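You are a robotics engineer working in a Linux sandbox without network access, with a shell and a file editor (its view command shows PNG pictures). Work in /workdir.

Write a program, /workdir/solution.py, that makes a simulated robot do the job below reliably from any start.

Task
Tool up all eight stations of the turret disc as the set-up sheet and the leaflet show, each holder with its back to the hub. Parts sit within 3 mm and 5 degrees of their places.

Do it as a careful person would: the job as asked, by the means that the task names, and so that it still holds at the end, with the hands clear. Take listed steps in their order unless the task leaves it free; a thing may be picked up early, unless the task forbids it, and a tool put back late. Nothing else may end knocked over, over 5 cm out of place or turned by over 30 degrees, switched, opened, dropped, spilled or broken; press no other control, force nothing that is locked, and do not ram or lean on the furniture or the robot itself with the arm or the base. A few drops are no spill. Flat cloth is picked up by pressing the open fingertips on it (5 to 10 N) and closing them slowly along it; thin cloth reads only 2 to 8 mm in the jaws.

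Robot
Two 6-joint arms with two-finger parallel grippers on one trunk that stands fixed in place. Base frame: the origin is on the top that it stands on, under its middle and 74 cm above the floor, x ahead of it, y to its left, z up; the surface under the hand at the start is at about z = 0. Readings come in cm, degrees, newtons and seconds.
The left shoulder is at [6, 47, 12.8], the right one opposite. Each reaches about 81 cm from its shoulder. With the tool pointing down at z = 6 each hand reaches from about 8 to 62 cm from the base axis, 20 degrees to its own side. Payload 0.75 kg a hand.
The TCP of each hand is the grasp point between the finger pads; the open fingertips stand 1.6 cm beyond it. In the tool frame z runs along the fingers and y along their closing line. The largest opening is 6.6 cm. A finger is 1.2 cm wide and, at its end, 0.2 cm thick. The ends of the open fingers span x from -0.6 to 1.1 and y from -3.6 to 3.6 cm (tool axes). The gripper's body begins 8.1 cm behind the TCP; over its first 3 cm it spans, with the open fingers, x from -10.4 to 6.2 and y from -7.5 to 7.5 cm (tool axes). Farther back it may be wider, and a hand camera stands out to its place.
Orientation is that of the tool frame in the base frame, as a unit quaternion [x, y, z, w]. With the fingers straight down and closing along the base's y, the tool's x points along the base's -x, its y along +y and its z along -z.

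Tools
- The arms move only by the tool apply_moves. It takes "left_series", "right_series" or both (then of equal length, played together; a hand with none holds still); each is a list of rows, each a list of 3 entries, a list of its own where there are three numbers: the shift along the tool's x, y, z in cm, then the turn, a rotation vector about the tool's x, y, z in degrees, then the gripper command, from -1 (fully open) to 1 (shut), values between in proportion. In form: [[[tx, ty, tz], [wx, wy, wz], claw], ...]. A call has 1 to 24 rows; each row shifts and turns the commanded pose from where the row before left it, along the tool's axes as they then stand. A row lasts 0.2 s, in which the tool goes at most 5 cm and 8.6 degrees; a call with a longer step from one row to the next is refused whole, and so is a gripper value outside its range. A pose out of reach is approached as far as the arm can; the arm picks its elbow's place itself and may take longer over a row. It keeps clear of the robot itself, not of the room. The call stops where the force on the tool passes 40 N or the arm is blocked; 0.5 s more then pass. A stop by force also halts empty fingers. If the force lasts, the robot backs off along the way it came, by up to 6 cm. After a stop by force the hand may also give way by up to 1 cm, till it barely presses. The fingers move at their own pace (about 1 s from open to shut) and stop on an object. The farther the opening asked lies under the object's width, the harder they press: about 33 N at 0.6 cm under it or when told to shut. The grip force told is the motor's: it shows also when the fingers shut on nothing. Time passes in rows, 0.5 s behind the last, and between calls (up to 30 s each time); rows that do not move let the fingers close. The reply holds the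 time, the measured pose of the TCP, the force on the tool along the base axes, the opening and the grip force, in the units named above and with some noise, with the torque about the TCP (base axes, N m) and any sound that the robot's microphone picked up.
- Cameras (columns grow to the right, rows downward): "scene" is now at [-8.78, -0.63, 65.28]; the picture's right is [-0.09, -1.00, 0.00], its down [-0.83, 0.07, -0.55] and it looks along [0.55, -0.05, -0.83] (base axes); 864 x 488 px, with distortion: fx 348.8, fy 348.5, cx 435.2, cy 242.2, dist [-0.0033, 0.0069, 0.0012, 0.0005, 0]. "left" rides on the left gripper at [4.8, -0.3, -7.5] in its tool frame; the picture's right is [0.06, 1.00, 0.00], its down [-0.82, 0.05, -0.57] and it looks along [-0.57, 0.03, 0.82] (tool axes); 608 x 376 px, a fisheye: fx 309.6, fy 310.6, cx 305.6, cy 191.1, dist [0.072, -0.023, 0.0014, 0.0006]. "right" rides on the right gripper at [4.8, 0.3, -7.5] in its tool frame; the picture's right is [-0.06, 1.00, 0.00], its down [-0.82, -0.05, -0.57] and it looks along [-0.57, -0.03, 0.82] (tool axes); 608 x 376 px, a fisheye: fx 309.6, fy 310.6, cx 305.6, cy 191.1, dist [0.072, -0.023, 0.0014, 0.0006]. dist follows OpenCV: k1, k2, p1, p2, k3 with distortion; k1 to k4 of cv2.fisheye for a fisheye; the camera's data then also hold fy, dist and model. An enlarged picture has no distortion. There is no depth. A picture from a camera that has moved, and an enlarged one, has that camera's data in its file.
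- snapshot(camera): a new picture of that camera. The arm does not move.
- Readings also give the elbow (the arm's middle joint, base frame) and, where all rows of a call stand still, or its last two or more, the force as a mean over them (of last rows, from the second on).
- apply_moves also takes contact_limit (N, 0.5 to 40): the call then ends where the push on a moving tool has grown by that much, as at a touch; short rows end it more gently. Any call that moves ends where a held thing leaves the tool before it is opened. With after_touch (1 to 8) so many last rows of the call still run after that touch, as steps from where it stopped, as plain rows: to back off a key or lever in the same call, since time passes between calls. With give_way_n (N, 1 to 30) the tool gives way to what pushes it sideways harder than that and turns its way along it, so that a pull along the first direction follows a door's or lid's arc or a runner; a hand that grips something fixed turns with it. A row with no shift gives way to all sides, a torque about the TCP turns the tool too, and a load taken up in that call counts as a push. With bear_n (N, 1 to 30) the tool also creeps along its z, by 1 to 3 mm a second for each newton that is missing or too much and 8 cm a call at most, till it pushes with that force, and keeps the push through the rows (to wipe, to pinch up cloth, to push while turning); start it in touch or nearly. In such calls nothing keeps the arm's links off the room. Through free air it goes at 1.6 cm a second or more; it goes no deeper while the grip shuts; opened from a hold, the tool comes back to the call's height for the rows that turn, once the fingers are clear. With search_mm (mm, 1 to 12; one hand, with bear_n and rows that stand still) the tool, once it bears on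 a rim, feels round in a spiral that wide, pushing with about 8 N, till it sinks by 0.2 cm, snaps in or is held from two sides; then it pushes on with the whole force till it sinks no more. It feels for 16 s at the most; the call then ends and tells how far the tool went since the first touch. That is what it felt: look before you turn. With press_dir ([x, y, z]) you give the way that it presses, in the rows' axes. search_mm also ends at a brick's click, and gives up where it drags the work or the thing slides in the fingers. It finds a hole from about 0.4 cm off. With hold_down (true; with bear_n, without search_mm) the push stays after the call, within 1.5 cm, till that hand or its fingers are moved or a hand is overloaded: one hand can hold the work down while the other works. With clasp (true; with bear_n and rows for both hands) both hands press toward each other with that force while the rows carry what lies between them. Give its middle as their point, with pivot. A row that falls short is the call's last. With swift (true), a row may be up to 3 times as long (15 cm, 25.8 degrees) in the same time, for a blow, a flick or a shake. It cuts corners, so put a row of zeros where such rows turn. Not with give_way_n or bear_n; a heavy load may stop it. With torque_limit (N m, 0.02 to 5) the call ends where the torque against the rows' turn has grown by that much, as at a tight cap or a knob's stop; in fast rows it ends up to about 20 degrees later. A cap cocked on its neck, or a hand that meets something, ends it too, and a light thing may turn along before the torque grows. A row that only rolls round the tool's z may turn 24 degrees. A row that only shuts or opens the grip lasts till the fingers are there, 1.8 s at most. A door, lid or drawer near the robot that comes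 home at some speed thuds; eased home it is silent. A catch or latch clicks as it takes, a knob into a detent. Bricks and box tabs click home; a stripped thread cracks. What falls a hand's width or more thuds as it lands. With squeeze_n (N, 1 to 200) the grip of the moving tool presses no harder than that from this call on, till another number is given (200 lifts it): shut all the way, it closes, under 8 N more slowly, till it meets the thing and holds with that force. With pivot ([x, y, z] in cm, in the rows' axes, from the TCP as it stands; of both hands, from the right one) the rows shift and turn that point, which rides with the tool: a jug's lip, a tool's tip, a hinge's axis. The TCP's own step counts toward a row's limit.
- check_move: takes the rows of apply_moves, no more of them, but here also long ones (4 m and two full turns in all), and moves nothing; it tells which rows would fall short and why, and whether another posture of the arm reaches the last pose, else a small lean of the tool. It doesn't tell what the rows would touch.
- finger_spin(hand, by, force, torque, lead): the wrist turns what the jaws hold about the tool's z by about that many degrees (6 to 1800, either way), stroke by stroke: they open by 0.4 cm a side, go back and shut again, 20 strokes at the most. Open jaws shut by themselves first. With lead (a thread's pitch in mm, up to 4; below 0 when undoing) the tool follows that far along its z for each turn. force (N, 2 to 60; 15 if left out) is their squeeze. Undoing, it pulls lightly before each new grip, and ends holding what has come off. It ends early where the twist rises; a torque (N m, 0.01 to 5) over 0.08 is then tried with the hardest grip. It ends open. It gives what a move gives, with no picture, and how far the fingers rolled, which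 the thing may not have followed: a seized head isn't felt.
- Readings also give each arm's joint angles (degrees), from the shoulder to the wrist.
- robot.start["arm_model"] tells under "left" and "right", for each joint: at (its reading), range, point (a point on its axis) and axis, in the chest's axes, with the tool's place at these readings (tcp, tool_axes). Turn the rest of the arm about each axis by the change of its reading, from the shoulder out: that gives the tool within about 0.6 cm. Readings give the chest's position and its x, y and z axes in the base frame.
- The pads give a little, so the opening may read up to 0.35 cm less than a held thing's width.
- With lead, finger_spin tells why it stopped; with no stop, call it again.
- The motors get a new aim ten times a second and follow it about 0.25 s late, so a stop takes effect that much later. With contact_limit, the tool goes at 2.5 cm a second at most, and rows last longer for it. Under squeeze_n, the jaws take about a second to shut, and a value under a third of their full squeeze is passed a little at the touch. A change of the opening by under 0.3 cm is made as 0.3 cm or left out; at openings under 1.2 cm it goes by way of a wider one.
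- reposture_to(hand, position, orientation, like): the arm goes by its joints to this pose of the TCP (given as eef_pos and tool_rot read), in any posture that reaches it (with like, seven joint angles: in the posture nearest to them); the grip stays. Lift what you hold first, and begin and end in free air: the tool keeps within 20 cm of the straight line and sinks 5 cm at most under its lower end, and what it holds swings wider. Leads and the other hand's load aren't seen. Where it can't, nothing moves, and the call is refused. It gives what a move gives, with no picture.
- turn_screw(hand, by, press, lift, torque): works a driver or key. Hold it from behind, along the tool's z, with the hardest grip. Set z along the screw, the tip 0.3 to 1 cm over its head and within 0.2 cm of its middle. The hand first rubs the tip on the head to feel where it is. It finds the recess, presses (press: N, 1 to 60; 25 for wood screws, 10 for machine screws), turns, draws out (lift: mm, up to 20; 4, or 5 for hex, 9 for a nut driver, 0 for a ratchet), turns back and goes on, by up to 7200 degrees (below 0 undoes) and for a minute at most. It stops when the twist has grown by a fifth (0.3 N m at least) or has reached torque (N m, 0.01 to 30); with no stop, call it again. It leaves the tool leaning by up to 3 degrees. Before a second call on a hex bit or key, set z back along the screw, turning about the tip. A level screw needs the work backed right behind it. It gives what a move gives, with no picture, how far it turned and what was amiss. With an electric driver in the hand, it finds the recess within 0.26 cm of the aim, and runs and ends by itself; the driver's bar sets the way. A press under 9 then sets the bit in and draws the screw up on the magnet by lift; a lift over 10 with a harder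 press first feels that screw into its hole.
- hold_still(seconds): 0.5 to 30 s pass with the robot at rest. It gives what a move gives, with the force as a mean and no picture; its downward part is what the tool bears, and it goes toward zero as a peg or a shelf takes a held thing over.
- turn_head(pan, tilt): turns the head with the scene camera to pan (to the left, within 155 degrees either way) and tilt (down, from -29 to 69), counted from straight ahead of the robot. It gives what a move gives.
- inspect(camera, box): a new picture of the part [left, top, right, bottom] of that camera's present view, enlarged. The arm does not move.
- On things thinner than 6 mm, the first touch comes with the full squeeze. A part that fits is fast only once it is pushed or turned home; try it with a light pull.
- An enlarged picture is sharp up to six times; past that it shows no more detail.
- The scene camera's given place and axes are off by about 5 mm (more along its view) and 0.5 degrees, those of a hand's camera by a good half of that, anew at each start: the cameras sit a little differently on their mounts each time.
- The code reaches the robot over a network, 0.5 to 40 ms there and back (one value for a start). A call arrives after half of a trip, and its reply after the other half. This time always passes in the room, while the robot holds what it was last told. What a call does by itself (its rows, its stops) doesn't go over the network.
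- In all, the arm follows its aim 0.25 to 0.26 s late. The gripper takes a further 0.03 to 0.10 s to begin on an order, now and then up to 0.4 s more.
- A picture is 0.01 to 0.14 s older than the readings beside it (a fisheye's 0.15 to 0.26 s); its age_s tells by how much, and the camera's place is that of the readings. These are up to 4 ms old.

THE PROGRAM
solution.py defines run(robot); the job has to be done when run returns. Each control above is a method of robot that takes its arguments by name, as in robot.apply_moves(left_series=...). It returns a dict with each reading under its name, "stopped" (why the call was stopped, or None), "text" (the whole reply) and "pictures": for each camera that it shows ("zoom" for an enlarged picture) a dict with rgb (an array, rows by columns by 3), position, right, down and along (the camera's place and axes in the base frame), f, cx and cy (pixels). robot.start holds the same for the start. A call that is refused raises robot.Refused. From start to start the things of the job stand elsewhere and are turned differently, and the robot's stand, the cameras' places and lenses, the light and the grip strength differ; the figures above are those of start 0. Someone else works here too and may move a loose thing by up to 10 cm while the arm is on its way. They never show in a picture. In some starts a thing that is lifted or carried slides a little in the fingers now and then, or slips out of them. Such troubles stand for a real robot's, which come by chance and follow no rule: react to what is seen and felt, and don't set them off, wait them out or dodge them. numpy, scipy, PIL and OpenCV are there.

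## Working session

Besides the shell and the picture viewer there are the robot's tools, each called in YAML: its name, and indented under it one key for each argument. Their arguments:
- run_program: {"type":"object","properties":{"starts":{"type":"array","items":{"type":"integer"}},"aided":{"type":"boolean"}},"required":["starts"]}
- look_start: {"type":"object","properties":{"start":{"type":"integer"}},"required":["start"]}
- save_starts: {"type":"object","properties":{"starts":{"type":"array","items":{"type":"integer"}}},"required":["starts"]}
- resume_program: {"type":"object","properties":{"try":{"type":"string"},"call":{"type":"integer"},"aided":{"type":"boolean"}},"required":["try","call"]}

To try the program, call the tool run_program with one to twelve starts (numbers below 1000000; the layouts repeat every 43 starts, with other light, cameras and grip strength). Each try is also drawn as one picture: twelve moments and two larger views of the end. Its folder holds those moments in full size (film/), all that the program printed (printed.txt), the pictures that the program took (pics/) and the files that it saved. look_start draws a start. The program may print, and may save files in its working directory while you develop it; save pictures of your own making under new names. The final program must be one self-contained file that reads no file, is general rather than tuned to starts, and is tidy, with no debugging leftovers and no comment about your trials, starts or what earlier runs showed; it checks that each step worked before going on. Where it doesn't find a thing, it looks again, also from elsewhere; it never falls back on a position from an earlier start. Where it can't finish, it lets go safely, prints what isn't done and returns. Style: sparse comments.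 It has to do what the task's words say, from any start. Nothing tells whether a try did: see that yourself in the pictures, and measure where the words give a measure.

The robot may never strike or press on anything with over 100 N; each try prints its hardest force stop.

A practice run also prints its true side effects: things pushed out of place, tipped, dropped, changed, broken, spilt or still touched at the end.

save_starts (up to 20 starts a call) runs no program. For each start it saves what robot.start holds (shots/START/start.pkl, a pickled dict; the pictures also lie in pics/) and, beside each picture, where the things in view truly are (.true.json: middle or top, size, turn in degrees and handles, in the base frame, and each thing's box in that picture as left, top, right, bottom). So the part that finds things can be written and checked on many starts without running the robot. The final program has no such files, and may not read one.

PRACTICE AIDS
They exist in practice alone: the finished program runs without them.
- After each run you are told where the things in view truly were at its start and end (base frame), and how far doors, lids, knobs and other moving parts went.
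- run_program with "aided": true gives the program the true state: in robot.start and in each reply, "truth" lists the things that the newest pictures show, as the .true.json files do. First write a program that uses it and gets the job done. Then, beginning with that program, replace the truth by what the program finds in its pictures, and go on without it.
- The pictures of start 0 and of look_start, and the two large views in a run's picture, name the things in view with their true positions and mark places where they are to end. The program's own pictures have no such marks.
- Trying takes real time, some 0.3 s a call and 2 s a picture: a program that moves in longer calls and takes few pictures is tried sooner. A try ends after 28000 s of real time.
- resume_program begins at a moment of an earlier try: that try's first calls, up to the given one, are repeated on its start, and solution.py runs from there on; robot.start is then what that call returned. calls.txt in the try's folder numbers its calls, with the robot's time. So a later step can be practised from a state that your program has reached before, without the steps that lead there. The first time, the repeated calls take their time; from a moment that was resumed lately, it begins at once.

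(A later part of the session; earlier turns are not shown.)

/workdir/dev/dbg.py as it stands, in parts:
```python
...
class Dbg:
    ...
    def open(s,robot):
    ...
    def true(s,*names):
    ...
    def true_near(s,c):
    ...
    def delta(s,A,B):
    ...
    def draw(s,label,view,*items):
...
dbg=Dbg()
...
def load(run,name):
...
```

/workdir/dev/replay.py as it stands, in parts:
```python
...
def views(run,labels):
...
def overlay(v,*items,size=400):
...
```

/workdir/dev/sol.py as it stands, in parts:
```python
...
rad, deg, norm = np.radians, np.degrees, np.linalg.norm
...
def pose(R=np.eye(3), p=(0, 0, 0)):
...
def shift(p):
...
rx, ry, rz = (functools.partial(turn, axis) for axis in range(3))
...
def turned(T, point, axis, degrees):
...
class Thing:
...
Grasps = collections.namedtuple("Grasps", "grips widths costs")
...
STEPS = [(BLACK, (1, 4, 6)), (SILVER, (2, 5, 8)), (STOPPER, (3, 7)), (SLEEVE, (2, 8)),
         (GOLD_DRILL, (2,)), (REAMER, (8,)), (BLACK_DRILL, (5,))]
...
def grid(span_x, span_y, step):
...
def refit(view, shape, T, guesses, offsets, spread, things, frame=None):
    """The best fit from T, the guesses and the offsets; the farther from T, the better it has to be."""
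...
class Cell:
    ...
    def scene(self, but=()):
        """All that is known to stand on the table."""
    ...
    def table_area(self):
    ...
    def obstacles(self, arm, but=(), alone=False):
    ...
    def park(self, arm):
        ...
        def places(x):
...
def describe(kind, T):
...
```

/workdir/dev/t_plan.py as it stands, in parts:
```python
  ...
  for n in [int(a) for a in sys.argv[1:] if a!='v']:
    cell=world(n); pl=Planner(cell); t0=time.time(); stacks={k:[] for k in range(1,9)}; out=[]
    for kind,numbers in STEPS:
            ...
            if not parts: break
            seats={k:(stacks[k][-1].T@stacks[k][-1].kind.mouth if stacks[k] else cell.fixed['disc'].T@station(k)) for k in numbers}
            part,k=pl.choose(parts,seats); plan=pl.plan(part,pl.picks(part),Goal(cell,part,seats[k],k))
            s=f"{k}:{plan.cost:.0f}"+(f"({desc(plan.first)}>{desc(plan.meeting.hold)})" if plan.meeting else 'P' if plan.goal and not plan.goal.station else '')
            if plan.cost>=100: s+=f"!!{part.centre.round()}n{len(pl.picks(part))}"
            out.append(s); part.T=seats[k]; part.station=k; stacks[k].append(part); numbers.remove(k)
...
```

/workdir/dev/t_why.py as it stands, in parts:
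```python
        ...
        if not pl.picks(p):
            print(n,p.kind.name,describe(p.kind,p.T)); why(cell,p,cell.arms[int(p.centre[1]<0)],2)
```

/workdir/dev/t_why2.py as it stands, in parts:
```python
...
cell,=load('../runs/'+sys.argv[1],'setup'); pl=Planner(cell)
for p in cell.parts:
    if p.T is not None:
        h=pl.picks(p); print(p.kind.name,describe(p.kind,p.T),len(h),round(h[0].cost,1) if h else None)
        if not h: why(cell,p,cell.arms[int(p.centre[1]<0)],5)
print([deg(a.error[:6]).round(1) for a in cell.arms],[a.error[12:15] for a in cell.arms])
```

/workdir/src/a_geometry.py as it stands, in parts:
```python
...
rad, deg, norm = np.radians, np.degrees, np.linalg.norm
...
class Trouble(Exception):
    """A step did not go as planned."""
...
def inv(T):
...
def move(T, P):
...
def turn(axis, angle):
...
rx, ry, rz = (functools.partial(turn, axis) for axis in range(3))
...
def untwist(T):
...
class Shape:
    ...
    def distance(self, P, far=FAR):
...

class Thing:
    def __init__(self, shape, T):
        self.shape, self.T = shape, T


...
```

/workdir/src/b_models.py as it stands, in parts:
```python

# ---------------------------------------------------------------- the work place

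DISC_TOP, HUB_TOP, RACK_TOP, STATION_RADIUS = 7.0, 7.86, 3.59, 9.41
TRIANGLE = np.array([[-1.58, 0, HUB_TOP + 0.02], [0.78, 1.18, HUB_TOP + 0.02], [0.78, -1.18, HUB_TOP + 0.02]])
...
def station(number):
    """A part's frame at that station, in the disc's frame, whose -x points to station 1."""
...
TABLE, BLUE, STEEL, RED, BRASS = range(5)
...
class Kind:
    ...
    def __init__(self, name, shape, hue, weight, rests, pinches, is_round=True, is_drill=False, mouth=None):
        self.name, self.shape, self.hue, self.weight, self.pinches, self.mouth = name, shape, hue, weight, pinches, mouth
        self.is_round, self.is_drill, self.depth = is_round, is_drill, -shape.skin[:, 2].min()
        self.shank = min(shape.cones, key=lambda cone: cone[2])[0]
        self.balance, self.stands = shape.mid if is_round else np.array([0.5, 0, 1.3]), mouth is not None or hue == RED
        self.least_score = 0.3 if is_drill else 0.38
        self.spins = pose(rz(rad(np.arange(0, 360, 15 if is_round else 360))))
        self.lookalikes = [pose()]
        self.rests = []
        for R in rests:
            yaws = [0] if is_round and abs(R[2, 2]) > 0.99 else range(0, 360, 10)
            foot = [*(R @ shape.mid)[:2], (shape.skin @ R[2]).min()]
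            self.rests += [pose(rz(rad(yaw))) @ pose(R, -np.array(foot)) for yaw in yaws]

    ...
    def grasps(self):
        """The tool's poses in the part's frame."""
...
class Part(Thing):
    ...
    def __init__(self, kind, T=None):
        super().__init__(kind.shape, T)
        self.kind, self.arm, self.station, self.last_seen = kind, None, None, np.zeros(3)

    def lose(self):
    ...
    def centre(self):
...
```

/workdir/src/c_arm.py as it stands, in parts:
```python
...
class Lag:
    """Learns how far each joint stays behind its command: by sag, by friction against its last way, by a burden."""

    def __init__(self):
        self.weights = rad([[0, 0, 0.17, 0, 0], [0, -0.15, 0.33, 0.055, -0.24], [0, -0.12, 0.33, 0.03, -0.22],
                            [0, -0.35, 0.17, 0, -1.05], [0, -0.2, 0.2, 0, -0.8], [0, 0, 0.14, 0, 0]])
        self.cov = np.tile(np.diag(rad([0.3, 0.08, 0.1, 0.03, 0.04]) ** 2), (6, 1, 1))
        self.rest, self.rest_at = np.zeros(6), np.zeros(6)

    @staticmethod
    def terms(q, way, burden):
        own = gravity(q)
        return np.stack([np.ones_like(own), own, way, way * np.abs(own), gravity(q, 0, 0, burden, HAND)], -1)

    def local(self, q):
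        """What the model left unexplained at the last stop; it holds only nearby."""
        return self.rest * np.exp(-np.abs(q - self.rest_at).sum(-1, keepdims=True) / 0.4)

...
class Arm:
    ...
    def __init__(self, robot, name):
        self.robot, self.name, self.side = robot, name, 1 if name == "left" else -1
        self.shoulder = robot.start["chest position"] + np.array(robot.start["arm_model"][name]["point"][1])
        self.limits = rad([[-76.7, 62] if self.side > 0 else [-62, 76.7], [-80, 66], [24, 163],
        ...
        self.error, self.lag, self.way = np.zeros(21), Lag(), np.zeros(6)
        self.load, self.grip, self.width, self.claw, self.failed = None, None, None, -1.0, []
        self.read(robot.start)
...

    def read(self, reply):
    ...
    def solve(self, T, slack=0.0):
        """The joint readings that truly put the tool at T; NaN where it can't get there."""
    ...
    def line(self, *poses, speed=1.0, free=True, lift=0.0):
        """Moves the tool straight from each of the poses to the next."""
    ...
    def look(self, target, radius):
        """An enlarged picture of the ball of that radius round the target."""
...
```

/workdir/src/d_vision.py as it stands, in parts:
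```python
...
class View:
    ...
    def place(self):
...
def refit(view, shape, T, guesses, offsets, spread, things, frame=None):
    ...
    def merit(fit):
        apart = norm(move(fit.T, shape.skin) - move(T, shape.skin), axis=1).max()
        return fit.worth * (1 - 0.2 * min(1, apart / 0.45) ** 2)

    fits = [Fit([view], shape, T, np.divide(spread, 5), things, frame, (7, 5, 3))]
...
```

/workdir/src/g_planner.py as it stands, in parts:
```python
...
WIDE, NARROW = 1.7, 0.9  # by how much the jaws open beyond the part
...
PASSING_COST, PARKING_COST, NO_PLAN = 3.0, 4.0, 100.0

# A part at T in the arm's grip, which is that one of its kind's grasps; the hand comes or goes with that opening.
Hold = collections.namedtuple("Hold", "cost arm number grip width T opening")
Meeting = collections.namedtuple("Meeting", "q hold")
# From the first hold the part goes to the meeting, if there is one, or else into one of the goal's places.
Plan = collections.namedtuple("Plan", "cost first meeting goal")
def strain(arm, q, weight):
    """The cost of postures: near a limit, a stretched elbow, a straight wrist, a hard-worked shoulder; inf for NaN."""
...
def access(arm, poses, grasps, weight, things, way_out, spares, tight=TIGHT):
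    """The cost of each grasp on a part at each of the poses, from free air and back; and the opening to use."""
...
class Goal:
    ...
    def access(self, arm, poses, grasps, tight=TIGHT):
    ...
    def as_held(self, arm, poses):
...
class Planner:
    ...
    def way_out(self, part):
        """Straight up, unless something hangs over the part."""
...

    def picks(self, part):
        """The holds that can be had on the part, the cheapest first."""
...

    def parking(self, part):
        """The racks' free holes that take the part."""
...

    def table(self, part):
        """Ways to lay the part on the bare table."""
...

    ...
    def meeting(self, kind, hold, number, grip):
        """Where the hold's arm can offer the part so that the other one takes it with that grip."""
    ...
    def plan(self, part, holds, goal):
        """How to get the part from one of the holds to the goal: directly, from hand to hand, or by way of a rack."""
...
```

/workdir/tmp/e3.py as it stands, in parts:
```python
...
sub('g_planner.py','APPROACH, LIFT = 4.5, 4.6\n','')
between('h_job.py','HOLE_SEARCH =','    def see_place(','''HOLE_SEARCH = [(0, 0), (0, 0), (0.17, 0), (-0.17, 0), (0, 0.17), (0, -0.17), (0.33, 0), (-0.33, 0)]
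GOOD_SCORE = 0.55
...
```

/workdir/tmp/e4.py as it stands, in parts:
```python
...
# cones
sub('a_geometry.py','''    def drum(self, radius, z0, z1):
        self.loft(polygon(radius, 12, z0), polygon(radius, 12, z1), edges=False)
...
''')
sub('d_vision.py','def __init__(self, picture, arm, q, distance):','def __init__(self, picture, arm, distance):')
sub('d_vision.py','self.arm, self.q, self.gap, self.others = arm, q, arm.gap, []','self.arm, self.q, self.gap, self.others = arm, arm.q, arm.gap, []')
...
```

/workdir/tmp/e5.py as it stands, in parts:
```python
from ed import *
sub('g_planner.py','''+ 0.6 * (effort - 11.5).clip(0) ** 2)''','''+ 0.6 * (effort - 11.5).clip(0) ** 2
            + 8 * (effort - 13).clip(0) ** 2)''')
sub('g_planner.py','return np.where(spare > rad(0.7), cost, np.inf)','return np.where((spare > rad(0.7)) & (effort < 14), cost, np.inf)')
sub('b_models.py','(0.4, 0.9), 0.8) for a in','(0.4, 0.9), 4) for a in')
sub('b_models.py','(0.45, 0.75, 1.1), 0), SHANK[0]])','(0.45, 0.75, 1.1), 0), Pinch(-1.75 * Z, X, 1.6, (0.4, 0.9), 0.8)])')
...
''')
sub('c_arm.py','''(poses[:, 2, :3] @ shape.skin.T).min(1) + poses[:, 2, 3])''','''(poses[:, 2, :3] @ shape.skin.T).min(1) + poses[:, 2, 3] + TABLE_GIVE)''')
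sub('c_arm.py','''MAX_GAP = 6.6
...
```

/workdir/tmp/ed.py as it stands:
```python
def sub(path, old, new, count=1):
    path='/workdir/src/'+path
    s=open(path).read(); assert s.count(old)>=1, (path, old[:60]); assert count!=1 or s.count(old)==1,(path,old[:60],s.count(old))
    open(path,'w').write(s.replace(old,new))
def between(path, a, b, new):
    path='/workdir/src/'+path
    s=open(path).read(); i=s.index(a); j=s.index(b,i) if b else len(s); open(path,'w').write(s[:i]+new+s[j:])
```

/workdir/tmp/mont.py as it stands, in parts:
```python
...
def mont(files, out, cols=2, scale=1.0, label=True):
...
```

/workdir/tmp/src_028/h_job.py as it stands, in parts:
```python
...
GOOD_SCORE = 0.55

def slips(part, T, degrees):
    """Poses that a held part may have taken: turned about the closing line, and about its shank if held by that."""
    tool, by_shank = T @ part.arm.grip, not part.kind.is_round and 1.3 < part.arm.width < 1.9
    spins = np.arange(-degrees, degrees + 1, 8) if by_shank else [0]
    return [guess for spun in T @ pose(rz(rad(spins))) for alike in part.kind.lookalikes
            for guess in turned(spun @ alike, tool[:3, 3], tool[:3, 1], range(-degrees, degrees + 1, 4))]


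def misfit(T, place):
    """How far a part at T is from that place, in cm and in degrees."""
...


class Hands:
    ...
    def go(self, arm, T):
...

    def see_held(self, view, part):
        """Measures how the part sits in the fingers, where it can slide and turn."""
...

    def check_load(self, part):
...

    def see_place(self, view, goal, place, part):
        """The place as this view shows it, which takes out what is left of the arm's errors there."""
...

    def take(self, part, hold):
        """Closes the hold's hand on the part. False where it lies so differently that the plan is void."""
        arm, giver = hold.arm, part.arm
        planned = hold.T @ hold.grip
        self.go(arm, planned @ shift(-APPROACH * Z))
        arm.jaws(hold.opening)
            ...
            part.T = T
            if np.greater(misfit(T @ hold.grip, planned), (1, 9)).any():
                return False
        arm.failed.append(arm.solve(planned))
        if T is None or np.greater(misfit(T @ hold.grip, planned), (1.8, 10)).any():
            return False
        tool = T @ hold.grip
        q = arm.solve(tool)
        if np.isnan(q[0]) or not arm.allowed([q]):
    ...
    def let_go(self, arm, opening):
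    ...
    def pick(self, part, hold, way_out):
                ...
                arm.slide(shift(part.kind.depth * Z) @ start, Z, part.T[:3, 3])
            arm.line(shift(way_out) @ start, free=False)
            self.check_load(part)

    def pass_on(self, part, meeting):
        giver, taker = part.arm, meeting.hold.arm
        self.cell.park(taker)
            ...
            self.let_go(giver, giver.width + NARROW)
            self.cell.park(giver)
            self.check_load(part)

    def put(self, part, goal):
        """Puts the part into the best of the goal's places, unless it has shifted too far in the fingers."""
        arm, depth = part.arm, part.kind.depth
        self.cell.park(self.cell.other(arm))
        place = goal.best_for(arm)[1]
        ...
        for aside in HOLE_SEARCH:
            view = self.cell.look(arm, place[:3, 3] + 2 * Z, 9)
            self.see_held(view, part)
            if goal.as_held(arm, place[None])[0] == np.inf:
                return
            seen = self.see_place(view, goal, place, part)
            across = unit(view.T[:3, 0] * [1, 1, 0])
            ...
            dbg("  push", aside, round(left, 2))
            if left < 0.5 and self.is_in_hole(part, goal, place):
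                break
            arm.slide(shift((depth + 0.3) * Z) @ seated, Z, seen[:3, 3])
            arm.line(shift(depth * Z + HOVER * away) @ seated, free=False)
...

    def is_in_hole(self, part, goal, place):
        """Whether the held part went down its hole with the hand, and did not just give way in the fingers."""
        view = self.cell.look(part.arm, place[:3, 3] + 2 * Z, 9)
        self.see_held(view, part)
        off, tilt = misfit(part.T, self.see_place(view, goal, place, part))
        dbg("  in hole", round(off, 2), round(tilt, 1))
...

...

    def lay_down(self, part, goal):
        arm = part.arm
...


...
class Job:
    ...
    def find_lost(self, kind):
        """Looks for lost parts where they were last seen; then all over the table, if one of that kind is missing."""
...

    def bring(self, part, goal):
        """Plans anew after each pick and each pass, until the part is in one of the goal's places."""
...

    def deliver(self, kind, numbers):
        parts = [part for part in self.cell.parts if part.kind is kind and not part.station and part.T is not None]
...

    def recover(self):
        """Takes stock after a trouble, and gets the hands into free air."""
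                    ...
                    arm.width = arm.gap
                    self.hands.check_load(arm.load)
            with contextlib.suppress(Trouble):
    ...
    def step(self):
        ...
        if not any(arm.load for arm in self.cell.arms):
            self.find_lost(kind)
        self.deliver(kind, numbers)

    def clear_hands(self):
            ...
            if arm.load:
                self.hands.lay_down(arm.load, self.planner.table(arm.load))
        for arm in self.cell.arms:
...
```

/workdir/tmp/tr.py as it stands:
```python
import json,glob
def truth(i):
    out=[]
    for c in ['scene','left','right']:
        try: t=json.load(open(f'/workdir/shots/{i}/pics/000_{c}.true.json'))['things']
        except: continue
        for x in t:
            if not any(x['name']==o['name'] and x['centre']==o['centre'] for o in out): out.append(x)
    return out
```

View /workdir/tmp/o.png

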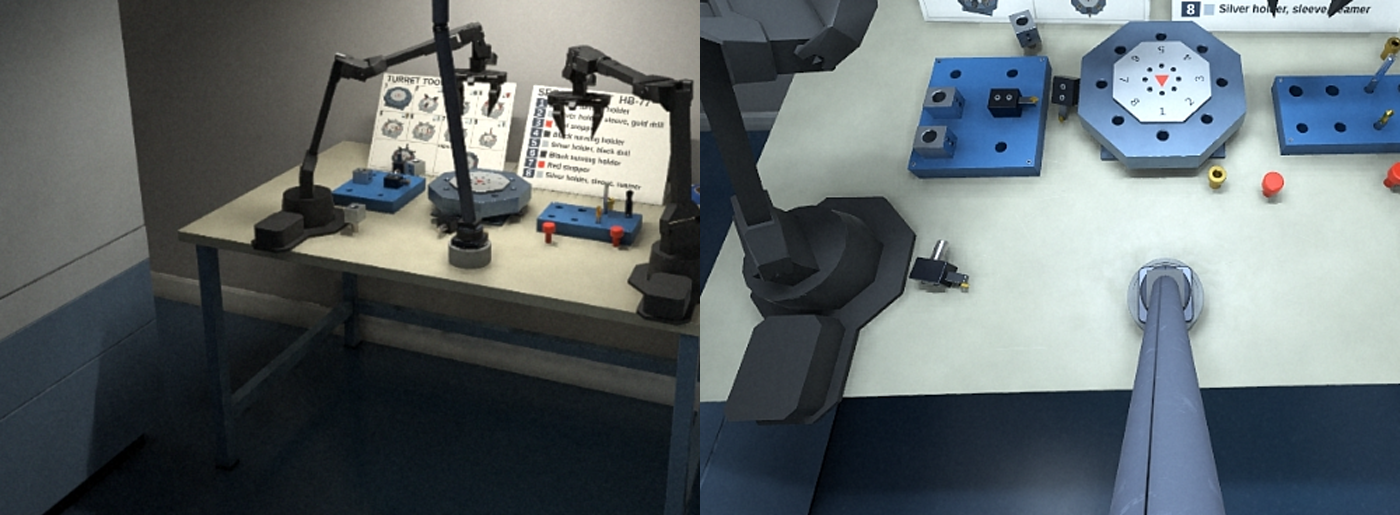

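```bash
cd /workdir/dev; export OPENBLAS_NUM_THREADS=1; sed -i 's/cell.arms\[int(p.centre\[1\]<0)\],2)/cell.arms[int(p.centre[1]<0)],5)/' t_why.py; python3 t_why.py 19 31 40 11 21 23 42 | sed 's/  */ /g'; tail -1 ../tmp/pl1.txt; python3 - <<'EOF'
import sys; sys.path.insert(0,'../tmp')
from tr import truth
import numpy as np
for n in range(43):
    t=truth(n); o=[(x['name'][:5],x['centre'][:2],x['tilt']) for x in t if x['centre'][0]<16 and x['name'] not in('leaflet','set-up sheet')]
    if o: print(n,o)
EOF
```

```text
19 black holder at [13. 13.8 1.8], leaning 90, turned 77
 0.0 w3.05 lean 15 q [ -72. 3. 126. -12. 39. -141.] over [0. 0. 0. 0. 0. 0.] {'self': 3.0, 'disc': 0.2}
 0.1 w3.05 lean 15 q [-72. 3. 126. -12. 39. 39.] over [0. 0. 0. 0. 0. 0.] {'self': 3.0, 'disc': 0.2}
 0.1 w3.05 lean 0 q [ -77. 10. 114. 0. 56. -154.] over [0. 0. 0. 0. 0. 0.] {'self': 3.0}
 0.1 w3.05 lean 0 q [-77. 10. 114. 0. 56. 26.] over [0. 0. 0. 0. 0. 0.] {'self': 3.0}
 0.2 w4.36 lean 0 q [-77. 10. 114. 0. 55. -64.] over [1. 0. 0. 0. 0. 0.] {'self': 2.9}
19 silver holder at [ 5.7 33.1 3.3], leaning 0, turned 1
 0.4 w3.58 lean 45 q [-42. -9. 149. -30. 78. 154.] over [0. 0. 0. 0. 0. 0.] {'self': -0.1, 'left': 0.3}
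 0.4 w3.58 lean 45 q [-42. -9. 149. -30. 78. -26.] over [0. 0. 0. 0. 0. 0.] {'self': -0.1, 'left': 0.3}
 0.4 w3.58 lean 60 q [-36. 6. 146. -32. 84. 163.] over [0. 0. 0. 0. 0. 0.] {'self': -0.1}
 0.5 w3.58 lean 60 q [-37. 6. 147. -33. 82. 164.] over [0. 0. 0. 0. 0. 0.] {'self': -0.3}
 0.8 w3.58 lean 45 q [-43. -8. 150. -30. 76. 154.] over [0. 0. 0. 0. 0. 0.] {'self': -0.3, 'left': -0.1}
31 black holder at [ 5.3 30.4 1.8], leaning 90, turned -101
 1.8 w3.05 lean 0 q [-86. -28. 154. 0. 54. 15.] over [9. 0. 0. 0. 0. 0.] {'self': 3.0}
 2.1 w3.05 lean 0 q [-87. -22. 153. 0. 48. 14.] over [11. 0. 0. 0. 0. 0.] {'self': 1.6}
 2.4 w3.05 lean 15 q [-77. -43. 163. -8. 46. 29.] over [0. 0. 0. 0. 0. 0.] {'self': -0.2, 'left': -1.5}
 2.8 w3.05 lean 15 q [-90. -14. 145. 3. 64. 9.] over [14. 0. 0. 0. 0. 0.] {'self': 3.0}
 2.9 w4.36 lean 0 q [-87. -28. 155. 0. 54. -76.] over [10. 0. 0. 0. 0. 0.] {'self': -0.4, 'left': 0.1}
31 black holder at [33.2 15.8 1.3], leaning 42, turned 167
 0.6 w3.56 lean 27 q [-59. 8. 119. 32. 37. -69.] over [0. 0. 0. 0. 0. 0.] {'self': 3.0, 'disc': -0.4, 'black holder': 0.5}
 0.6 w3.56 lean 27 q [-59. 8. 119. 32. 37. 111.] over [0. 0. 0. 0. 0. 0.] {'self': 3.0, 'disc': -0.4}
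 0.8 w3.56 lean 12 q [-53. 13. 109. 10. 50. -46.] over [0. 0. 0. 0. 0. 0.] {'self': 3.0, 'disc': -0.5}
 0.8 w3.56 lean 12 q [-53. 13. 109. 10. 50. 134.] over [0. 0. 0. 0. 0. 0.] {'self': 3.0, 'disc': -0.5}
 0.8 w3.05 lean 50 q [-33. 46. 64. -31. 108. 64.] over [0. 0. 0. 0. 0. 0.] {'self': 3.0, 'leaflet': -0.5}
42 [37.  0.] 35s 1:7(l3.0>r3.6) 6:8(l3.0>r3.6) 4:9(l3.0>r1.2) | 8:0 2:3 5:5 | 3:2 7:4 | 2:2 8:3 | 2:1 | 8:1 | 5:1 |
0 [('black', [7.6, 22.1], 90), ('silve', [8.1, 33.1], 0), ('brass', [4.5, -19.8], 0), ('brass', [14.0, -26.9], 0)]
2 [('black', [6.1, 11.0], 90), ('silve', [4.1, 19.1], 0), ('brass', [14.5, 1.1], 0)]
3 [('black', [11.5, 14.3], 90)]
4 [('black', [15.3, 31.6], 42)]
5 [('silve', [6.2, 26.4], 0)]
6 [('silve', [15.8, 25.6], 0)]
7 [('black', [15.5, 2.3], 90), ('silve', [10.1, 10.8], 0), ('brass', [13.1, -31.5], 0)]
8 [('black', [8.9, 31.4], 90)]
9 [('black', [14.8, 21.0], 90), ('silve', [7.8, 26.4], 0), ('red s', [5.7, -30.4], 0)]
11 [('silve', [15.4, 31.7], 0)]
12 [('silve', [12.0, 7.8], 0), ('red s', [15.6, -25.5], 0)]
13 [('silve', [13.1, 25.6], 0), ('red s', [13.6, 6.3], 0), ('red s', [15.7, -16.9], 0), ('brass', [13.5, -5.1], 0)]
14 [('black', [12.6, 25.8], 90), ('silve', [9.4, 32.5], 0), ('red s', [9.9, -21.9], 90), ('red s', [13.5, -11.3], 0), ('brass', [9.3, -24.3], 0)]
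15 [('silve', [15.5, 36.4], 0)]
16 [('silve', [3.4, 28.0], 0), ('brass', [13.0, -7.7], 0)]
17 [('black', [14.3, 10.6], 90), ('silve', [10.1, 22.3], 0), ('red s', [15.6, -14.0], 0)]
18 [('red s', [11.1, -0.2], 0), ('brass', [7.6, -24.6], 0)]
19 [('black', [13.1, 13.8], 90), ('silve', [5.7, 33.1], 0), ('brass', [8.1, -0.2], 0)]
21 [('silve', [12.1, 31.1], 0)]
22 [('black', [5.8, 22.9], 90)]
23 [('silve', [8.7, 26.4], 0)]
25 [('silve', [11.6, 22.7], 0)]
26 [('black', [13.3, 22.6], 90), ('silve', [14.7, 32.4], 0)]
27 [('black', [8.2, 25.2], 90), ('red s', [12.7, -6.7], 0), ('red s', [9.4, -31.2], 0), ('brass', [10.7, -20.1], 0)]
28 [('black', [14.8, 18.2], 90)]
29 [('brass', [12.4, -10.4], 0)]
30 [('red s', [13.4, -19.2], 0)]
31 [('black', [5.4, 30.4], 90)]
32 [('silve', [3.4, 28.8], 0), ('red s', [13.0, 4.6], 0), ('brass', [9.7, -17.3], 0)]
34 [('black', [12.6, 32.1], 90)]
35 [('red s', [11.0, -16.7], 0)]
36 [('black', [13.1, 18.9], 90), ('silve', [13.3, 30.8], 0)]
37 [('red s', [10.8, -2.4], 0)]
39 [('black', [12.4, 28.9], 90), ('silve', [14.4, 9.0], 0)]
40 [('silve', [10.2, 18.1], 0)]
41 [('black', [5.2, 29.7], 90), ('brass', [14.8, 1.5], 0)]
```

```bash
cd /workdir/tmp; cat > e6.py <<'EOF'
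from ed import *
sub('g_planner.py','''
# A part at T in the arm's grip, which is that one of its kind's grasps; the hand comes or goes with that opening.
Hold = collections.namedtuple("Hold", "cost arm number grip width T opening")
''','''SKEWS = [pose(rx(rad(a)) @ rz(rad(b))) for a in (0, -14, 14) for b in (0, -18, 18)]

# A part at T in the arm's grip, which is that one of its kind's grasps. The hand comes with that opening, and
# turned from the grip by the skew: the closing jaws then square the part up.
Hold = collections.namedtuple("Hold", "cost arm number grip width T opening skew", defaults=(None, None, SKEWS[0]))
''')
between('g_planner.py','    def picks(self, part):','    def parking(self, part):','''    def picks(self, part, also=()):
        """The holds that can be had on the part, the cheapest first; skewed ones too, where none is easy."""
        if part.arm:
            return [Hold(0, part.arm, None, part.arm.grip, part.arm.width)]
        (grips, widths, extra), poses, way_out, holds = part.kind.grasps, part.T @ part.kind.spins, self.way_out(part), []
        for skew in SKEWS:
            plain = skew is SKEWS[0]
            for arm in self.cell.arms:
                things = self.cell.obstacles(arm, [part], alone=True) + list(also)
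                costs, openings = access(arm, poses, Grasps(grips @ skew, widths, extra + 2.5 * (not plain)),
                                         part.kind.weight, things, way_out, (WIDE, NARROW) if plain else (WIDE,))
                holds += [Hold(costs[i, j], arm, j, grips[j], widths[j], poses[i], openings[i, j], skew)
                          for j, i in enumerate(costs.argmin(0)) if costs[i, j] < np.inf]
            if plain and any(hold.cost < 4.5 for hold in holds):
                break
        return sorted(holds, key=lambda hold: hold.cost)[:150]

    def hemmed_in(self, part):
        """Whether the holders that are yet to go in before this part would keep the hands from it."""
        disc, kinds = self.cell.fixed["disc"].T, [kind for kind, _ in STEPS]
        coming = [Thing(kind.shape, disc @ station(number)) for kind, numbers in STEPS[:2] for number in numbers
                  if not self.cell.stacks[number] and kinds.index(kind) <= kinds.index(part.kind)]
        if not any(norm(thing.T[:3, 3] - part.centre) < 15 for thing in coming):
            return False
        now, later = (min([hold.cost for hold in self.picks(part, also)], default=NO_PLAN) for also in ([], coming))
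        return later > now + 3

''')
EOF
python3 e6.py; cd ..; python3 build.py lib; cd dev; python3 - <<'EOF'
s=open('t_plan.py').read()
s=s.replace("stacks={k:[] for k in range(1,9)}; out=[]","stacks=cell.stacks; out=[]")
s=s.replace("            seats={k:","""            for p in cell.parts:
                if not p.station and pl.hemmed_in(p):
                    goal=pl.parking(p); plan=pl.plan(p,pl.picks(p),goal); out.append(f'STOW {p.kind.name}{p.centre.round()}:{plan.cost:.0f}')
                    if plan.first: p.T=goal.poses[np.min([c.min(1) for c in goal.costs.values()],0).argmin()]
            seats={k:""")
s=s.replace("            if plan.cost>=100:","            if plan.first and plan.first.skew is not SKEWS[0]: s+='S'\n            if plan.cost>=100:")
open('t_plan.py','w').write(s)
EOF
export OPENBLAS_NUM_THREADS=1; (python3 t_plan.py 19 40 21 > ../tmp/pl1.txt 2>&1 &) ; python3 t_plan.py 31 23 11 > ../tmp/pl2.txt 2>&1; sleep 5; cat ../tmp/pl1.txt ../tmp/pl2.txt | sed 's/\. /,/g; s/\.\]/]/g; s/  */ /g; s/\[ /[/g'
```

```text
19 [32,10] 68s 1:1 4:15(l4.4>r3.0)S 6:18(l1.6>r4.4) | 5:1 8:2 2:6S | 3:3 7:3 | 2:2 8:5 | 2:1 | 8:4 | 5:3 |
40 [32, 0] 37s STOW red stopper[24,-16, 2]:13 1:1 6:2 4:9(l4.4>r3.6) | 8:1 2:3 5:3 | 3:3 7:4 | 2:2 8:3 | 2:1 | 8:1 | 5:1 |
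21 [37,10] 56s STOW brass sleeve[49, 0, 2]:5 1:1 4:3 6:12(l4.4>r4.4) | 2:0 8:0 5:2 | 3:2 7:5(r1.6>l3.0) | 2:3 8:12P | 2:1 | 8:4 | 5:3 |
31 [32, 0] 50s 6:2 1:9(l3.0>r3.6)S 4:10(l3.0>r1.2)S | 8:0 2:3 5:3 | 3:2 7:4 | 2:3 8:3 | 2:1 | 8:1 | 5:1 |
23 [32, 5] 41s STOW red stopper[17, 8, 2]:4 1:1 6:1 4:3 | 2:0 8:1 5:2 | 3:2 7:5 | 2:2 8:3 | 2:1 | 8:2 | 5:1 |
11 [37,-10] 94s STOW red stopper[22,-13, 2]:2 4:7(l3.6>r1.2) 1:7(l3.6>r1.2) 6:7(l3.0>r3.6) | 8:2 2:11P 5:12P | 7:2 3:3 | 8:2 2:2 | 2:1 | 8:1 | 5:0 |
```

```bash
cd /workdir; grep -n "p6[2-6]\]" runs/028_start5/log.txt | grep -v "glide\|slide" | sed 's/  */ /g' | cut -c1-170 | head -24; cd dev; cat > t_fl.py <<'EOF'
from replay import *
ims=[]
for c,v,Ts in views('028_start5',('held',)):
    if v.index in (64,65):
        tool=v.arm.tool(v.q); 
        for alike in SILVER.lookalikes:
            T=Ts[0]@alike
            f=refit(v,SILVER.shape,T,turned(T,tool[:3,3],tool[:3,1],range(-32,33,4)),grid(1.2,1.2,.15)@tool[:3,[0,2,1]].T,[0.3,0.1,0.3,0.04,0.12,0.04],[],tool)
            print(v.index,round(f.score,2),f.count,round(f.worth,1),(inv(tool)@f.T@shift([.4,0,1.8]))[:3,3]); ims.append(overlay(v,(SILVER.shape,f.T),size=380))
mont(ims,'../tmp/o.png',4)
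EOF
OPENBLAS_NUM_THREADS=1 python3 t_fl.py
```

```text
277:[ 475 c353 p62] see place 0.69 189 d[-0.02 0.06 -0. ][0. 0. 0.]
278:[ 475 c353 p62] seat 0.64 154 d[-0.01 -0. -0.09][ 0. -0.1 -0.1] true silve [30.0, 7.0, 7.3] y135.0 t0
279:[ 475 c353 p62] costs [2, 5] [[3.3, 5.1], [3.3, 11.7]]
280:[ 475 c353 p62] PLAN silver holder 2 at [ 6.4 26.1 2.7], leaning 1, turned 58 cost 3.3 left w4.5 lean31 c1.3
281:[ 480 c357 p63] see loose 0.63 155 29.1 d[ 0.07 -0.08 0.32][ 0.4 0.1 -0.3] true silve [6.2, 26.4, 3.3] y58.0 t0
287:[ 487 c364 p63] grip 4.48 4.42 [ 0.03 -0. 0. ] [-0.09 0.41 -0.03] d[-0.07 -0.01 -0.08][ 0.1 0.2 -0.1] [-0.2 -1.9 2.1 -0.11 -0.06 -0.01]
292:[ 493 c370 p64] see held 0.65 123 d[-0.03 0.78 -0.2 ][-92.3 -1.8 154.5] 0.7 true silve [6.2, 26.6, 7.9] y58.0 t1
293:[ 493 c370 p64] PLAN silver holder 2 at [ 6.5 26. 7.7], leaning 1, turned -122 cost 9.3 left > right w3.6 lean75 c0.2
294:[ 501 c375 p65] see held 0.58 123 d[ 0. -0. 0.][ 0. -0.1 -0. ] 98.1 true silve [17.7, -4.4, 14.8] y9.0 t98
295:[ 509 c380 p66] see offered 0.66 132 d[-0.56 0.52 0.92][-38.8 173.7 -23.4] true silve [17.7, -4.4, 14.8] y9.0 t98
296:[ 509 c380 p66] PLAN silver holder 2 at [17.7 -5.1 14.9], leaning 98, turned -172 cost 9.5 left > right w3.6 lean43 c0.5
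64 0.64 125 13.7 [-0.14 -0.04  1.18]
64 0.47 126 8.5 [-0.15  0.07  1.22]
65 0.58 125 11.9 [-0.14 -0.04  1.19]
65 0.42 136 7.6 [-0.23  0.03  0.84]
```

View /workdir/tmp/o.png

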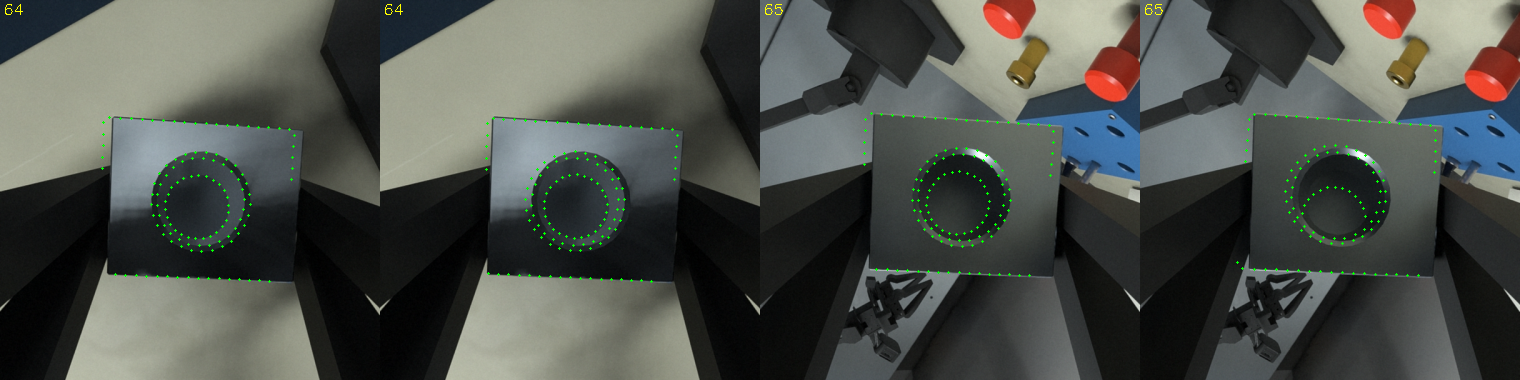

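```bash
cd /workdir; for r in 028_start17 028_start30 028_start6 028_start5 028_start3; do echo $r; grep "  seat" runs/$r/log.txt | grep "true \(black\|silve\)" | sed 's/.*\]\[\(.*\)\] true \(.\).* y\(.*\) t.*/\2\3/' | tr '\n' ' '; echo; grep -B1 "see host" runs/$r/log.txt | awk '/see place/{f=1;next} f&&/see host/{print; f=0}' | sed 's/.*\]\[\(.*\)\]/\1/' | awk '{printf "%s ", $3}'; echo; done; python3 - <<'EOF'
import json,glob
for r in ('028_start17','028_start30','028_start6'):
    fs=sorted(glob.glob(f'/workdir/runs/{r}/pics/*true.json'))+sorted(glob.glob(f'/workdir/runs/{r}/film/*.json')); print(r,len(fs),fs[-2:])
EOF
ls runs/028_start17/film
```

```text
028_start17
b45.0 b-45.0 b-180.0 s0.0 s135.0 s-135.0 
-0.6 -0.5 -0.2 -0.5 -0.2 -0.6 0.2 0.1 0.2 -0.7 -0.3 -0.4 -0.7 -0.6 0.2 0.3 0.3 
028_start30
b45.0 b-180.0 b-46.0 s-136.0 s0.0 s135.0 
-0.5 -0.5 -0.5 -0.2 0. -0.3 -0.7 -0.8 -1. -0.9 -0.8 -0.9 -0.4 -0.1 -0.3 -0.2 -0.3 0.5 0.7 -0.3 -0.2 -0. 
028_start6
b-44.0 b180.0 b45.0 s135.0 s-119.0 s-135.0 s0.0 
-0.2 0.1 -0.2 0.2 -0.1 0. -0.1 0.1 -0.1 0.4 -0. 0.7 -0. 
028_start5
b45.0 b180.0 b-45.0 s135.0 

028_start3
b-180.0 b-45.0 b45.0 s135.0 s-135.0 

028_start17 0 []
028_start30 0 []
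028_start6 0 []
00_0s.png
01_42s.png
02_81s.png
03_120s.png
04_196s.png
05_270s.png
06_420s.png
07_576s.png
08_753s.png
09_882s.png
10_1035s.png
11_1159s.png
```

```bash
cd /workdir/tmp; cat > e7.py <<'EOF'
from ed import *
sub('a_geometry.py','''class Thing:
''','''def apart(shape, A, B):
    """How far the shape's points move at the most between the two poses."""
    return norm(move(A, shape.skin) - move(B, shape.skin), axis=1).max()


class Thing:
''')
sub('d_vision.py','''        apart = norm(move(fit.T, shape.skin) - move(T, shape.skin), axis=1).max()
        return fit.worth * (1 - 0.2 * min(1, apart / 0.45) ** 2)
''','''        return fit.worth * (1 - 0.2 * min(1, apart(shape, fit.T, T) / 0.45) ** 2)
''')
between('h_job.py','def slips','def misfit','''def slips(part, T, degrees):
    """Poses that a held part may have taken: turned about the closing line, and about its shank if held by that."""
    tool, by_shank = T @ part.arm.grip, not part.kind.is_round and 1.3 < part.arm.width < 1.9
    spins = np.arange(-24, 25, 8) if by_shank else [0]
    return [guess for spun in T @ pose(rz(rad(spins)))
            for guess in turned(spun, tool[:3, 3], tool[:3, 1], range(-degrees, degrees + 1, 4))]


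''')
between('h_job.py','    def see_held','    def see_place','''    def see_held(self, part):
        """Measures how the part sits in the fingers, where it can slide and turn. False if that stays in doubt."""
        arm, kind, tool = part.arm, part.kind, part.arm.tool()
        T = part.T = tool @ inv(arm.grip)
        if arm.gap < 0.6:
            arm.load = part.arm = None
            part.lose()
            raise Trouble(f"the {kind.name} has slipped out of the {arm.name} hand")
        view = self.cell.look(arm, part.centre, part.shape.radius + 1.5)
        offsets = np.vstack([grid(1.2, 1.2, 0.15) + y * Z for y in (-0.2, 0, 0.2)]) @ tool[:3, [0, 2, 1]].T
        arm.in_doubt = True
        # A drill's tilt hardly shows from its own hand, so it counts as unchanged for as long as that fits.
        for degrees, tilt in ((0, 0.015), (32, 0.05)) if kind.is_drill else ((32, 0.12), (128, 0.12)):
            fit = refit(view, kind.shape, T, slips(part, T, degrees), offsets, [0.3, 0.1, 0.3, 0.04, tilt, 0.04],
                        self.cell.scene(), tool)
            dbg("  see held", round(fit.score, 2), fit.count, dbg.delta(inv(tool) @ T, inv(tool) @ fit.T), round(deg(np.arccos(fit.T[2, 2])), 1), dbg.true_near(move(fit.T, part.shape.mid)))
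            if fit.score > (0.42 if apart(kind.shape, fit.T, T) < 0.7 else 0.53):
                part.T, arm.in_doubt = fit.T, False
                if fit.score > (0.46 if kind.is_drill else GOOD_SCORE):
                    break
        dbg.draw("held", view, (part.shape, fit.T))
        arm.grip = inv(part.T) @ tool
        return not arm.in_doubt

''')
sub('c_arm.py','self.load, self.grip, self.width, self.claw, self.failed = None, None, None, -1.0, []','self.load, self.grip, self.width, self.in_doubt = None, None, None, False\n        self.claw, self.failed = -1.0, []')
sub('h_job.py','''        planned = hold.T @ hold.grip
''','''        grip = hold.grip @ hold.skew
        planned = hold.T @ grip
''')
sub('h_job.py','misfit(T @ hold.grip, planned), (1, 9))','misfit(T @ grip, planned), (1, 9))')
sub('h_job.py','misfit(T @ hold.grip, planned), (1.8, 10))','misfit(T @ grip, planned), (1.8, 10))')
sub('h_job.py','        tool = T @ hold.grip\n','        tool = T @ grip\n')
sub('h_job.py','''            arm.line(shift(way_out) @ start, free=False)
            self.check_load(part)
''','''            arm.line(shift(way_out) @ start, free=False)
            self.see_held(part)
''')
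sub('h_job.py','''        self.check_load(part)
        off = untwist(inv(meeting.hold.T) @ part.T)
        if norm(off[:3]) < 0.8 and norm(off[3:]) < rad(10) and self.take(part, meeting.hold._replace(T=part.T)):
''','''        as_planned = self.see_held(part) and np.less(misfit(part.T, meeting.hold.T), (1, 10)).all()
        if as_planned and self.take(part, meeting.hold._replace(T=part.T)):
''')
sub('h_job.py','''            self.cell.park(giver)
            self.check_load(part)
''','''            self.cell.park(giver)
            self.see_held(part)
''')
sub('h_job.py','''            view = self.cell.look(arm, place[:3, 3] + 2 * Z, 9)
            self.see_held(view, part)
            if goal.as_held(arm, place[None])[0] == np.inf:
                return
''','''            if not self.see_held(part) or goal.as_held(arm, place[None])[0] == np.inf:
                return
            view = self.cell.look(arm, place[:3, 3] + 2 * Z, 9)
''')
sub('h_job.py','''            if left < 0.5 and self.is_in_hole(part, goal, place):
                break
''','''            sunk += left < 0.5
            if left < 0.5 and (self.is_in_hole(part, goal, place) if self.see_held(part) else sunk > 1):
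                break
''')
sub('h_job.py','        arm, depth = part.arm, part.kind.depth\n','        arm, depth, sunk = part.arm, part.kind.depth, 0\n')
sub('h_job.py','''        view = self.cell.look(part.arm, place[:3, 3] + 2 * Z, 9)
        self.see_held(view, part)
''','''        view = self.cell.look(part.arm, place[:3, 3] + 2 * Z, 9)
''')
between('h_job.py','    def lay_down','\n\n# ------','''    def lay_down(self, part, spot):
        """Lowers the part from over the spot until it bears on the table, and lets it go; it has to be found anew."""
        arm = part.arm
        left = before = (arm.tool() - spot)[2, 3]
        while left > 0.3 and not 0 < abs(before - left) < 0.4:
            arm.line(shift(max(left - 1, 0) * Z) @ spot, free=False)
            left, before = (arm.tool() - spot)[2, 3], left
        part.arm, part.T = None, arm.tool() @ inv(arm.grip)
        part.lose()
        self.let_go(arm, arm.width + WIDE)
''')
between('g_planner.py','    def table(self, part):','    @staticmethod','''    def bare_spot(self, arm):
        """Where the hand, pointing down, can lay its load on the table however that hangs; and a pose over that."""
        reach = norm(move(inv(arm.grip), arm.load.shape.skin), axis=1).max()
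        spots = grid(15, 48, 3) + self.cell.table_area()[0] + 1.9 * Z
        room = np.min([t.shape.distance(move(inv(t.T), spots), 20) for t in self.cell.scene()], 0)
        low = pose(rz(rad(np.arange(0, 360, 45)))[:, None] @ ry(np.pi), spots)
        high = shift((reach + 0.5) * Z) @ low
        q = arm.solve(low)
        cost = (strain(arm, q, 7) + strain(arm, arm.solve(high), 7) + (reach + 4 - room).clip(0)
                + q[..., 0] ** 2 + 0.1 * np.abs(q[..., 5] - arm.q[5]))
        i = np.unravel_index(np.nanargmin(cost), cost.shape)
        return low[i], high[i]

''')
between('h_job.py','    def bring','    def deliver','''    def set_aside(self, part, unless_seen=False):
        """Lays the held part on the bare table, unless a look there settles how it sits in the fingers."""
        spot, over = self.planner.bare_spot(part.arm)
        self.hands.go(part.arm, over)
        if not (unless_seen and self.hands.see_held(part)):
            self.hands.lay_down(part, spot)
            raise Trouble(f"the {part.kind.name} had to be laid down")

    def bring(self, part, goal):
        """Plans anew after each pick and each pass, until the part is in one of the goal's places."""
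        for turn_number in range(10):
            if part.arm and part.arm.in_doubt:
                self.set_aside(part, unless_seen=True)
            holds = self.planner.picks(part)
            plan = self.planner.plan(part, holds, goal)
            dbg("PLAN", part.kind.name, goal.station, describe(part.kind, part.T), dbg.plan(plan))
            if not holds:
                part.lose()
                raise Trouble(f"no hand can take the {part.kind.name} where it lies")
            if not part.arm:
                self.hands.pick(part, plan.first or holds[0], self.planner.way_out(part))
            elif plan.first is None or turn_number == 9:
                self.set_aside(part)
            elif plan.meeting:
                self.hands.pass_on(part, plan.meeting)
            else:
                self.hands.put(part, plan.goal)
                if plan.goal is goal and not part.arm:
                    return
        raise Trouble(f"the {part.kind.name} did not get to its place")

''')
sub('h_job.py','''                    self.hands.check_load(arm.load)''','''                    self.hands.see_held(arm.load)''')
sub('h_job.py','''            self.find_lost(kind)
        self.deliver''','''            self.find_lost(kind)
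            self.stow_hemmed_in()
        self.deliver''')
sub('h_job.py','''    def recover(self):''','''    def stow_hemmed_in(self):
        """Puts parts that lie too near the disc into the racks while the hands can still get at them."""
        for part in self.cell.parts:
            if part.T is not None and not part.station and not part.stowed and self.planner.hemmed_in(part):
                part.stowed = True
                self.bring(part, self.planner.parking(part))

    def recover(self):''')
sub('h_job.py','''                self.hands.lay_down(arm.load, self.planner.table(arm.load))''','''                self.set_aside(arm.load)''')
sub('b_models.py','self.kind, self.arm, self.station, self.last_seen = kind, None, None, np.zeros(3)','self.kind, self.arm, self.station, self.stowed, self.last_seen = kind, None, None, False, np.zeros(3)')
sub('b_models.py','self.balance, self.stands = shape.mid if is_round else np.array([0.5, 0, 1.3]), mouth is not None or hue == RED','self.balance = shape.mid if is_round else np.array([0.5, 0, 1.3])')
EOF
python3 e7.py; cd ..; python3 build.py lib; grep -n "check_load\|\.stands\|least_score" src/*
```

```text
src/b_models.py:173:        self.least_score = 0.3 if is_drill else 0.38
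src/h_job.py:43:            if fit.score > GOOD_SCORE or kind.is_drill and fit.score > kind.least_score:
src/h_job.py:48:        return fit.T if fit.score > kind.least_score and worth > 2 else None
src/h_job.py:55:        return fit.T if fit.score > part.kind.least_score else None
src/h_job.py:215:            if fit.score > part.kind.least_score and np.less(misfit(fit.T, seen), (0.27, 4.5)).all():
src/h_job.py:222:        if fit.score < part.kind.least_score:
```

```bash
cd /workdir; for r in runs/02[3-8]*; do [ -f $r/log.txt ] && awk -v r=$r '/PLAN/{k=$0; sub(/.*PLAN /,"",k); split(k,a," "); kind=a[1]" "a[2]} /  grip/{g=$0; sub(/.*  grip /,"",g); split(g,b," "); if(line!="")print line; line=""; if(kind ~ /holder/ && b[1]!=3.56 && b[1]!=3.58) line=substr(r,6)" "substr(kind,1,3)" w"b[1]":"} /see held/{ if(line!=""){s=$0; sub(/.*see held /,"",s); split(s,c," "); t=$0; sub(/.*\]\[/,"",t); sub(/\].*/,"",t); split(t,d," "); line=line" "c[1]"/"d[2]}} END{if(line!="")print line}' $r/log.txt; done | cut -c1-170
```

```text
023_start0 bla w1.6: 0.71/-0.3 0.72/-0.9
023_start0 sil w4.48: 0.72/-0.5 0.75/-0.1
023_start30 bla w1.6: 0.76/0.1 0.49/-14.5 0.5/-0.1 0.47/-0.5 0.54/0.5 0.57/-0.3 0.69/-0.3 0.69/-0.6 0.71/-0.2 0.71/-0.1
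027_start30 bla w1.6: 0.77/-0.2 0.77/-1.4
027_start30 sil w4.48: 0.68/0.2 0.64/2.7
027_start5 bla w1.6: 0.46/27.9 0.52/3.1 0.53/0.3
027_start5 bla w1.6: 0.53/-26.8 0.52/0.2
028_start17 bla w1.17: 0.6/0.1 0.68/0.2
028_start17 bla w4.36: 0.65/-0.3 0.68/0.1
028_start3 bla w1.6:
028_start3 bla w1.6: 0.46/70.1 0.34/-3.1 0.37/0.5 0.38/-3.
028_start3 bla w3.05: 0.63/-1. 0.73/0.9
028_start3 sil w4.48: 0.73/-0.4 0.75/0.1 0.73/-0.2
028_start30 bla w1.6: 0.73/-0.7 0.77/-0.1
028_start30 sil w4.48: 0.68/-0.
028_start30 sil w1.6: 0.66/0.6 0.63/0.
028_start5 bla w1.6: 0.55/37.4 0.61/75. 0.74/3.8
028_start5 bla w1.6: 0.73/-22.5 0.73/0.3
028_start5 sil w4.48: 0.65/-1.8 0.58/-0.1 0.55/0.5 0.54/-0. 0.7/-0.1 0.67/-1. 0.68/-0.4 0.67/-0.3 0.66/-0.2 0.67/-0.5 0.68/-0.3 0.68/0. 0.68/-0.6 0.68/0. 0.67/-0. 0.68/-0
028_start6 bla w1.17: 0.8/-0.6 0.75/-0.2 0.78/1.1
028_start6 bla w1.6: 0.66/-22. 0.59/-1.6
028_start6 bla w1.6: 0.58/62. 0.73/3.6
028_start6 sil w1.6: 0.59/-32.9 0.63/-5.2
028_start9 bla w1.6: 0.74/-65.3 0.33/-8.2 0.4/-25. 0.3/-0.3 0.3/-0.2 0.48/-0.2 0.51/19.2 0.53/-0.3 0.5/0.1 0.55/0.2 0.56/0.6 0.56/0.6 0.53/0.5 0.53/0. 0.56/-0.5 0.57/-0.4
```

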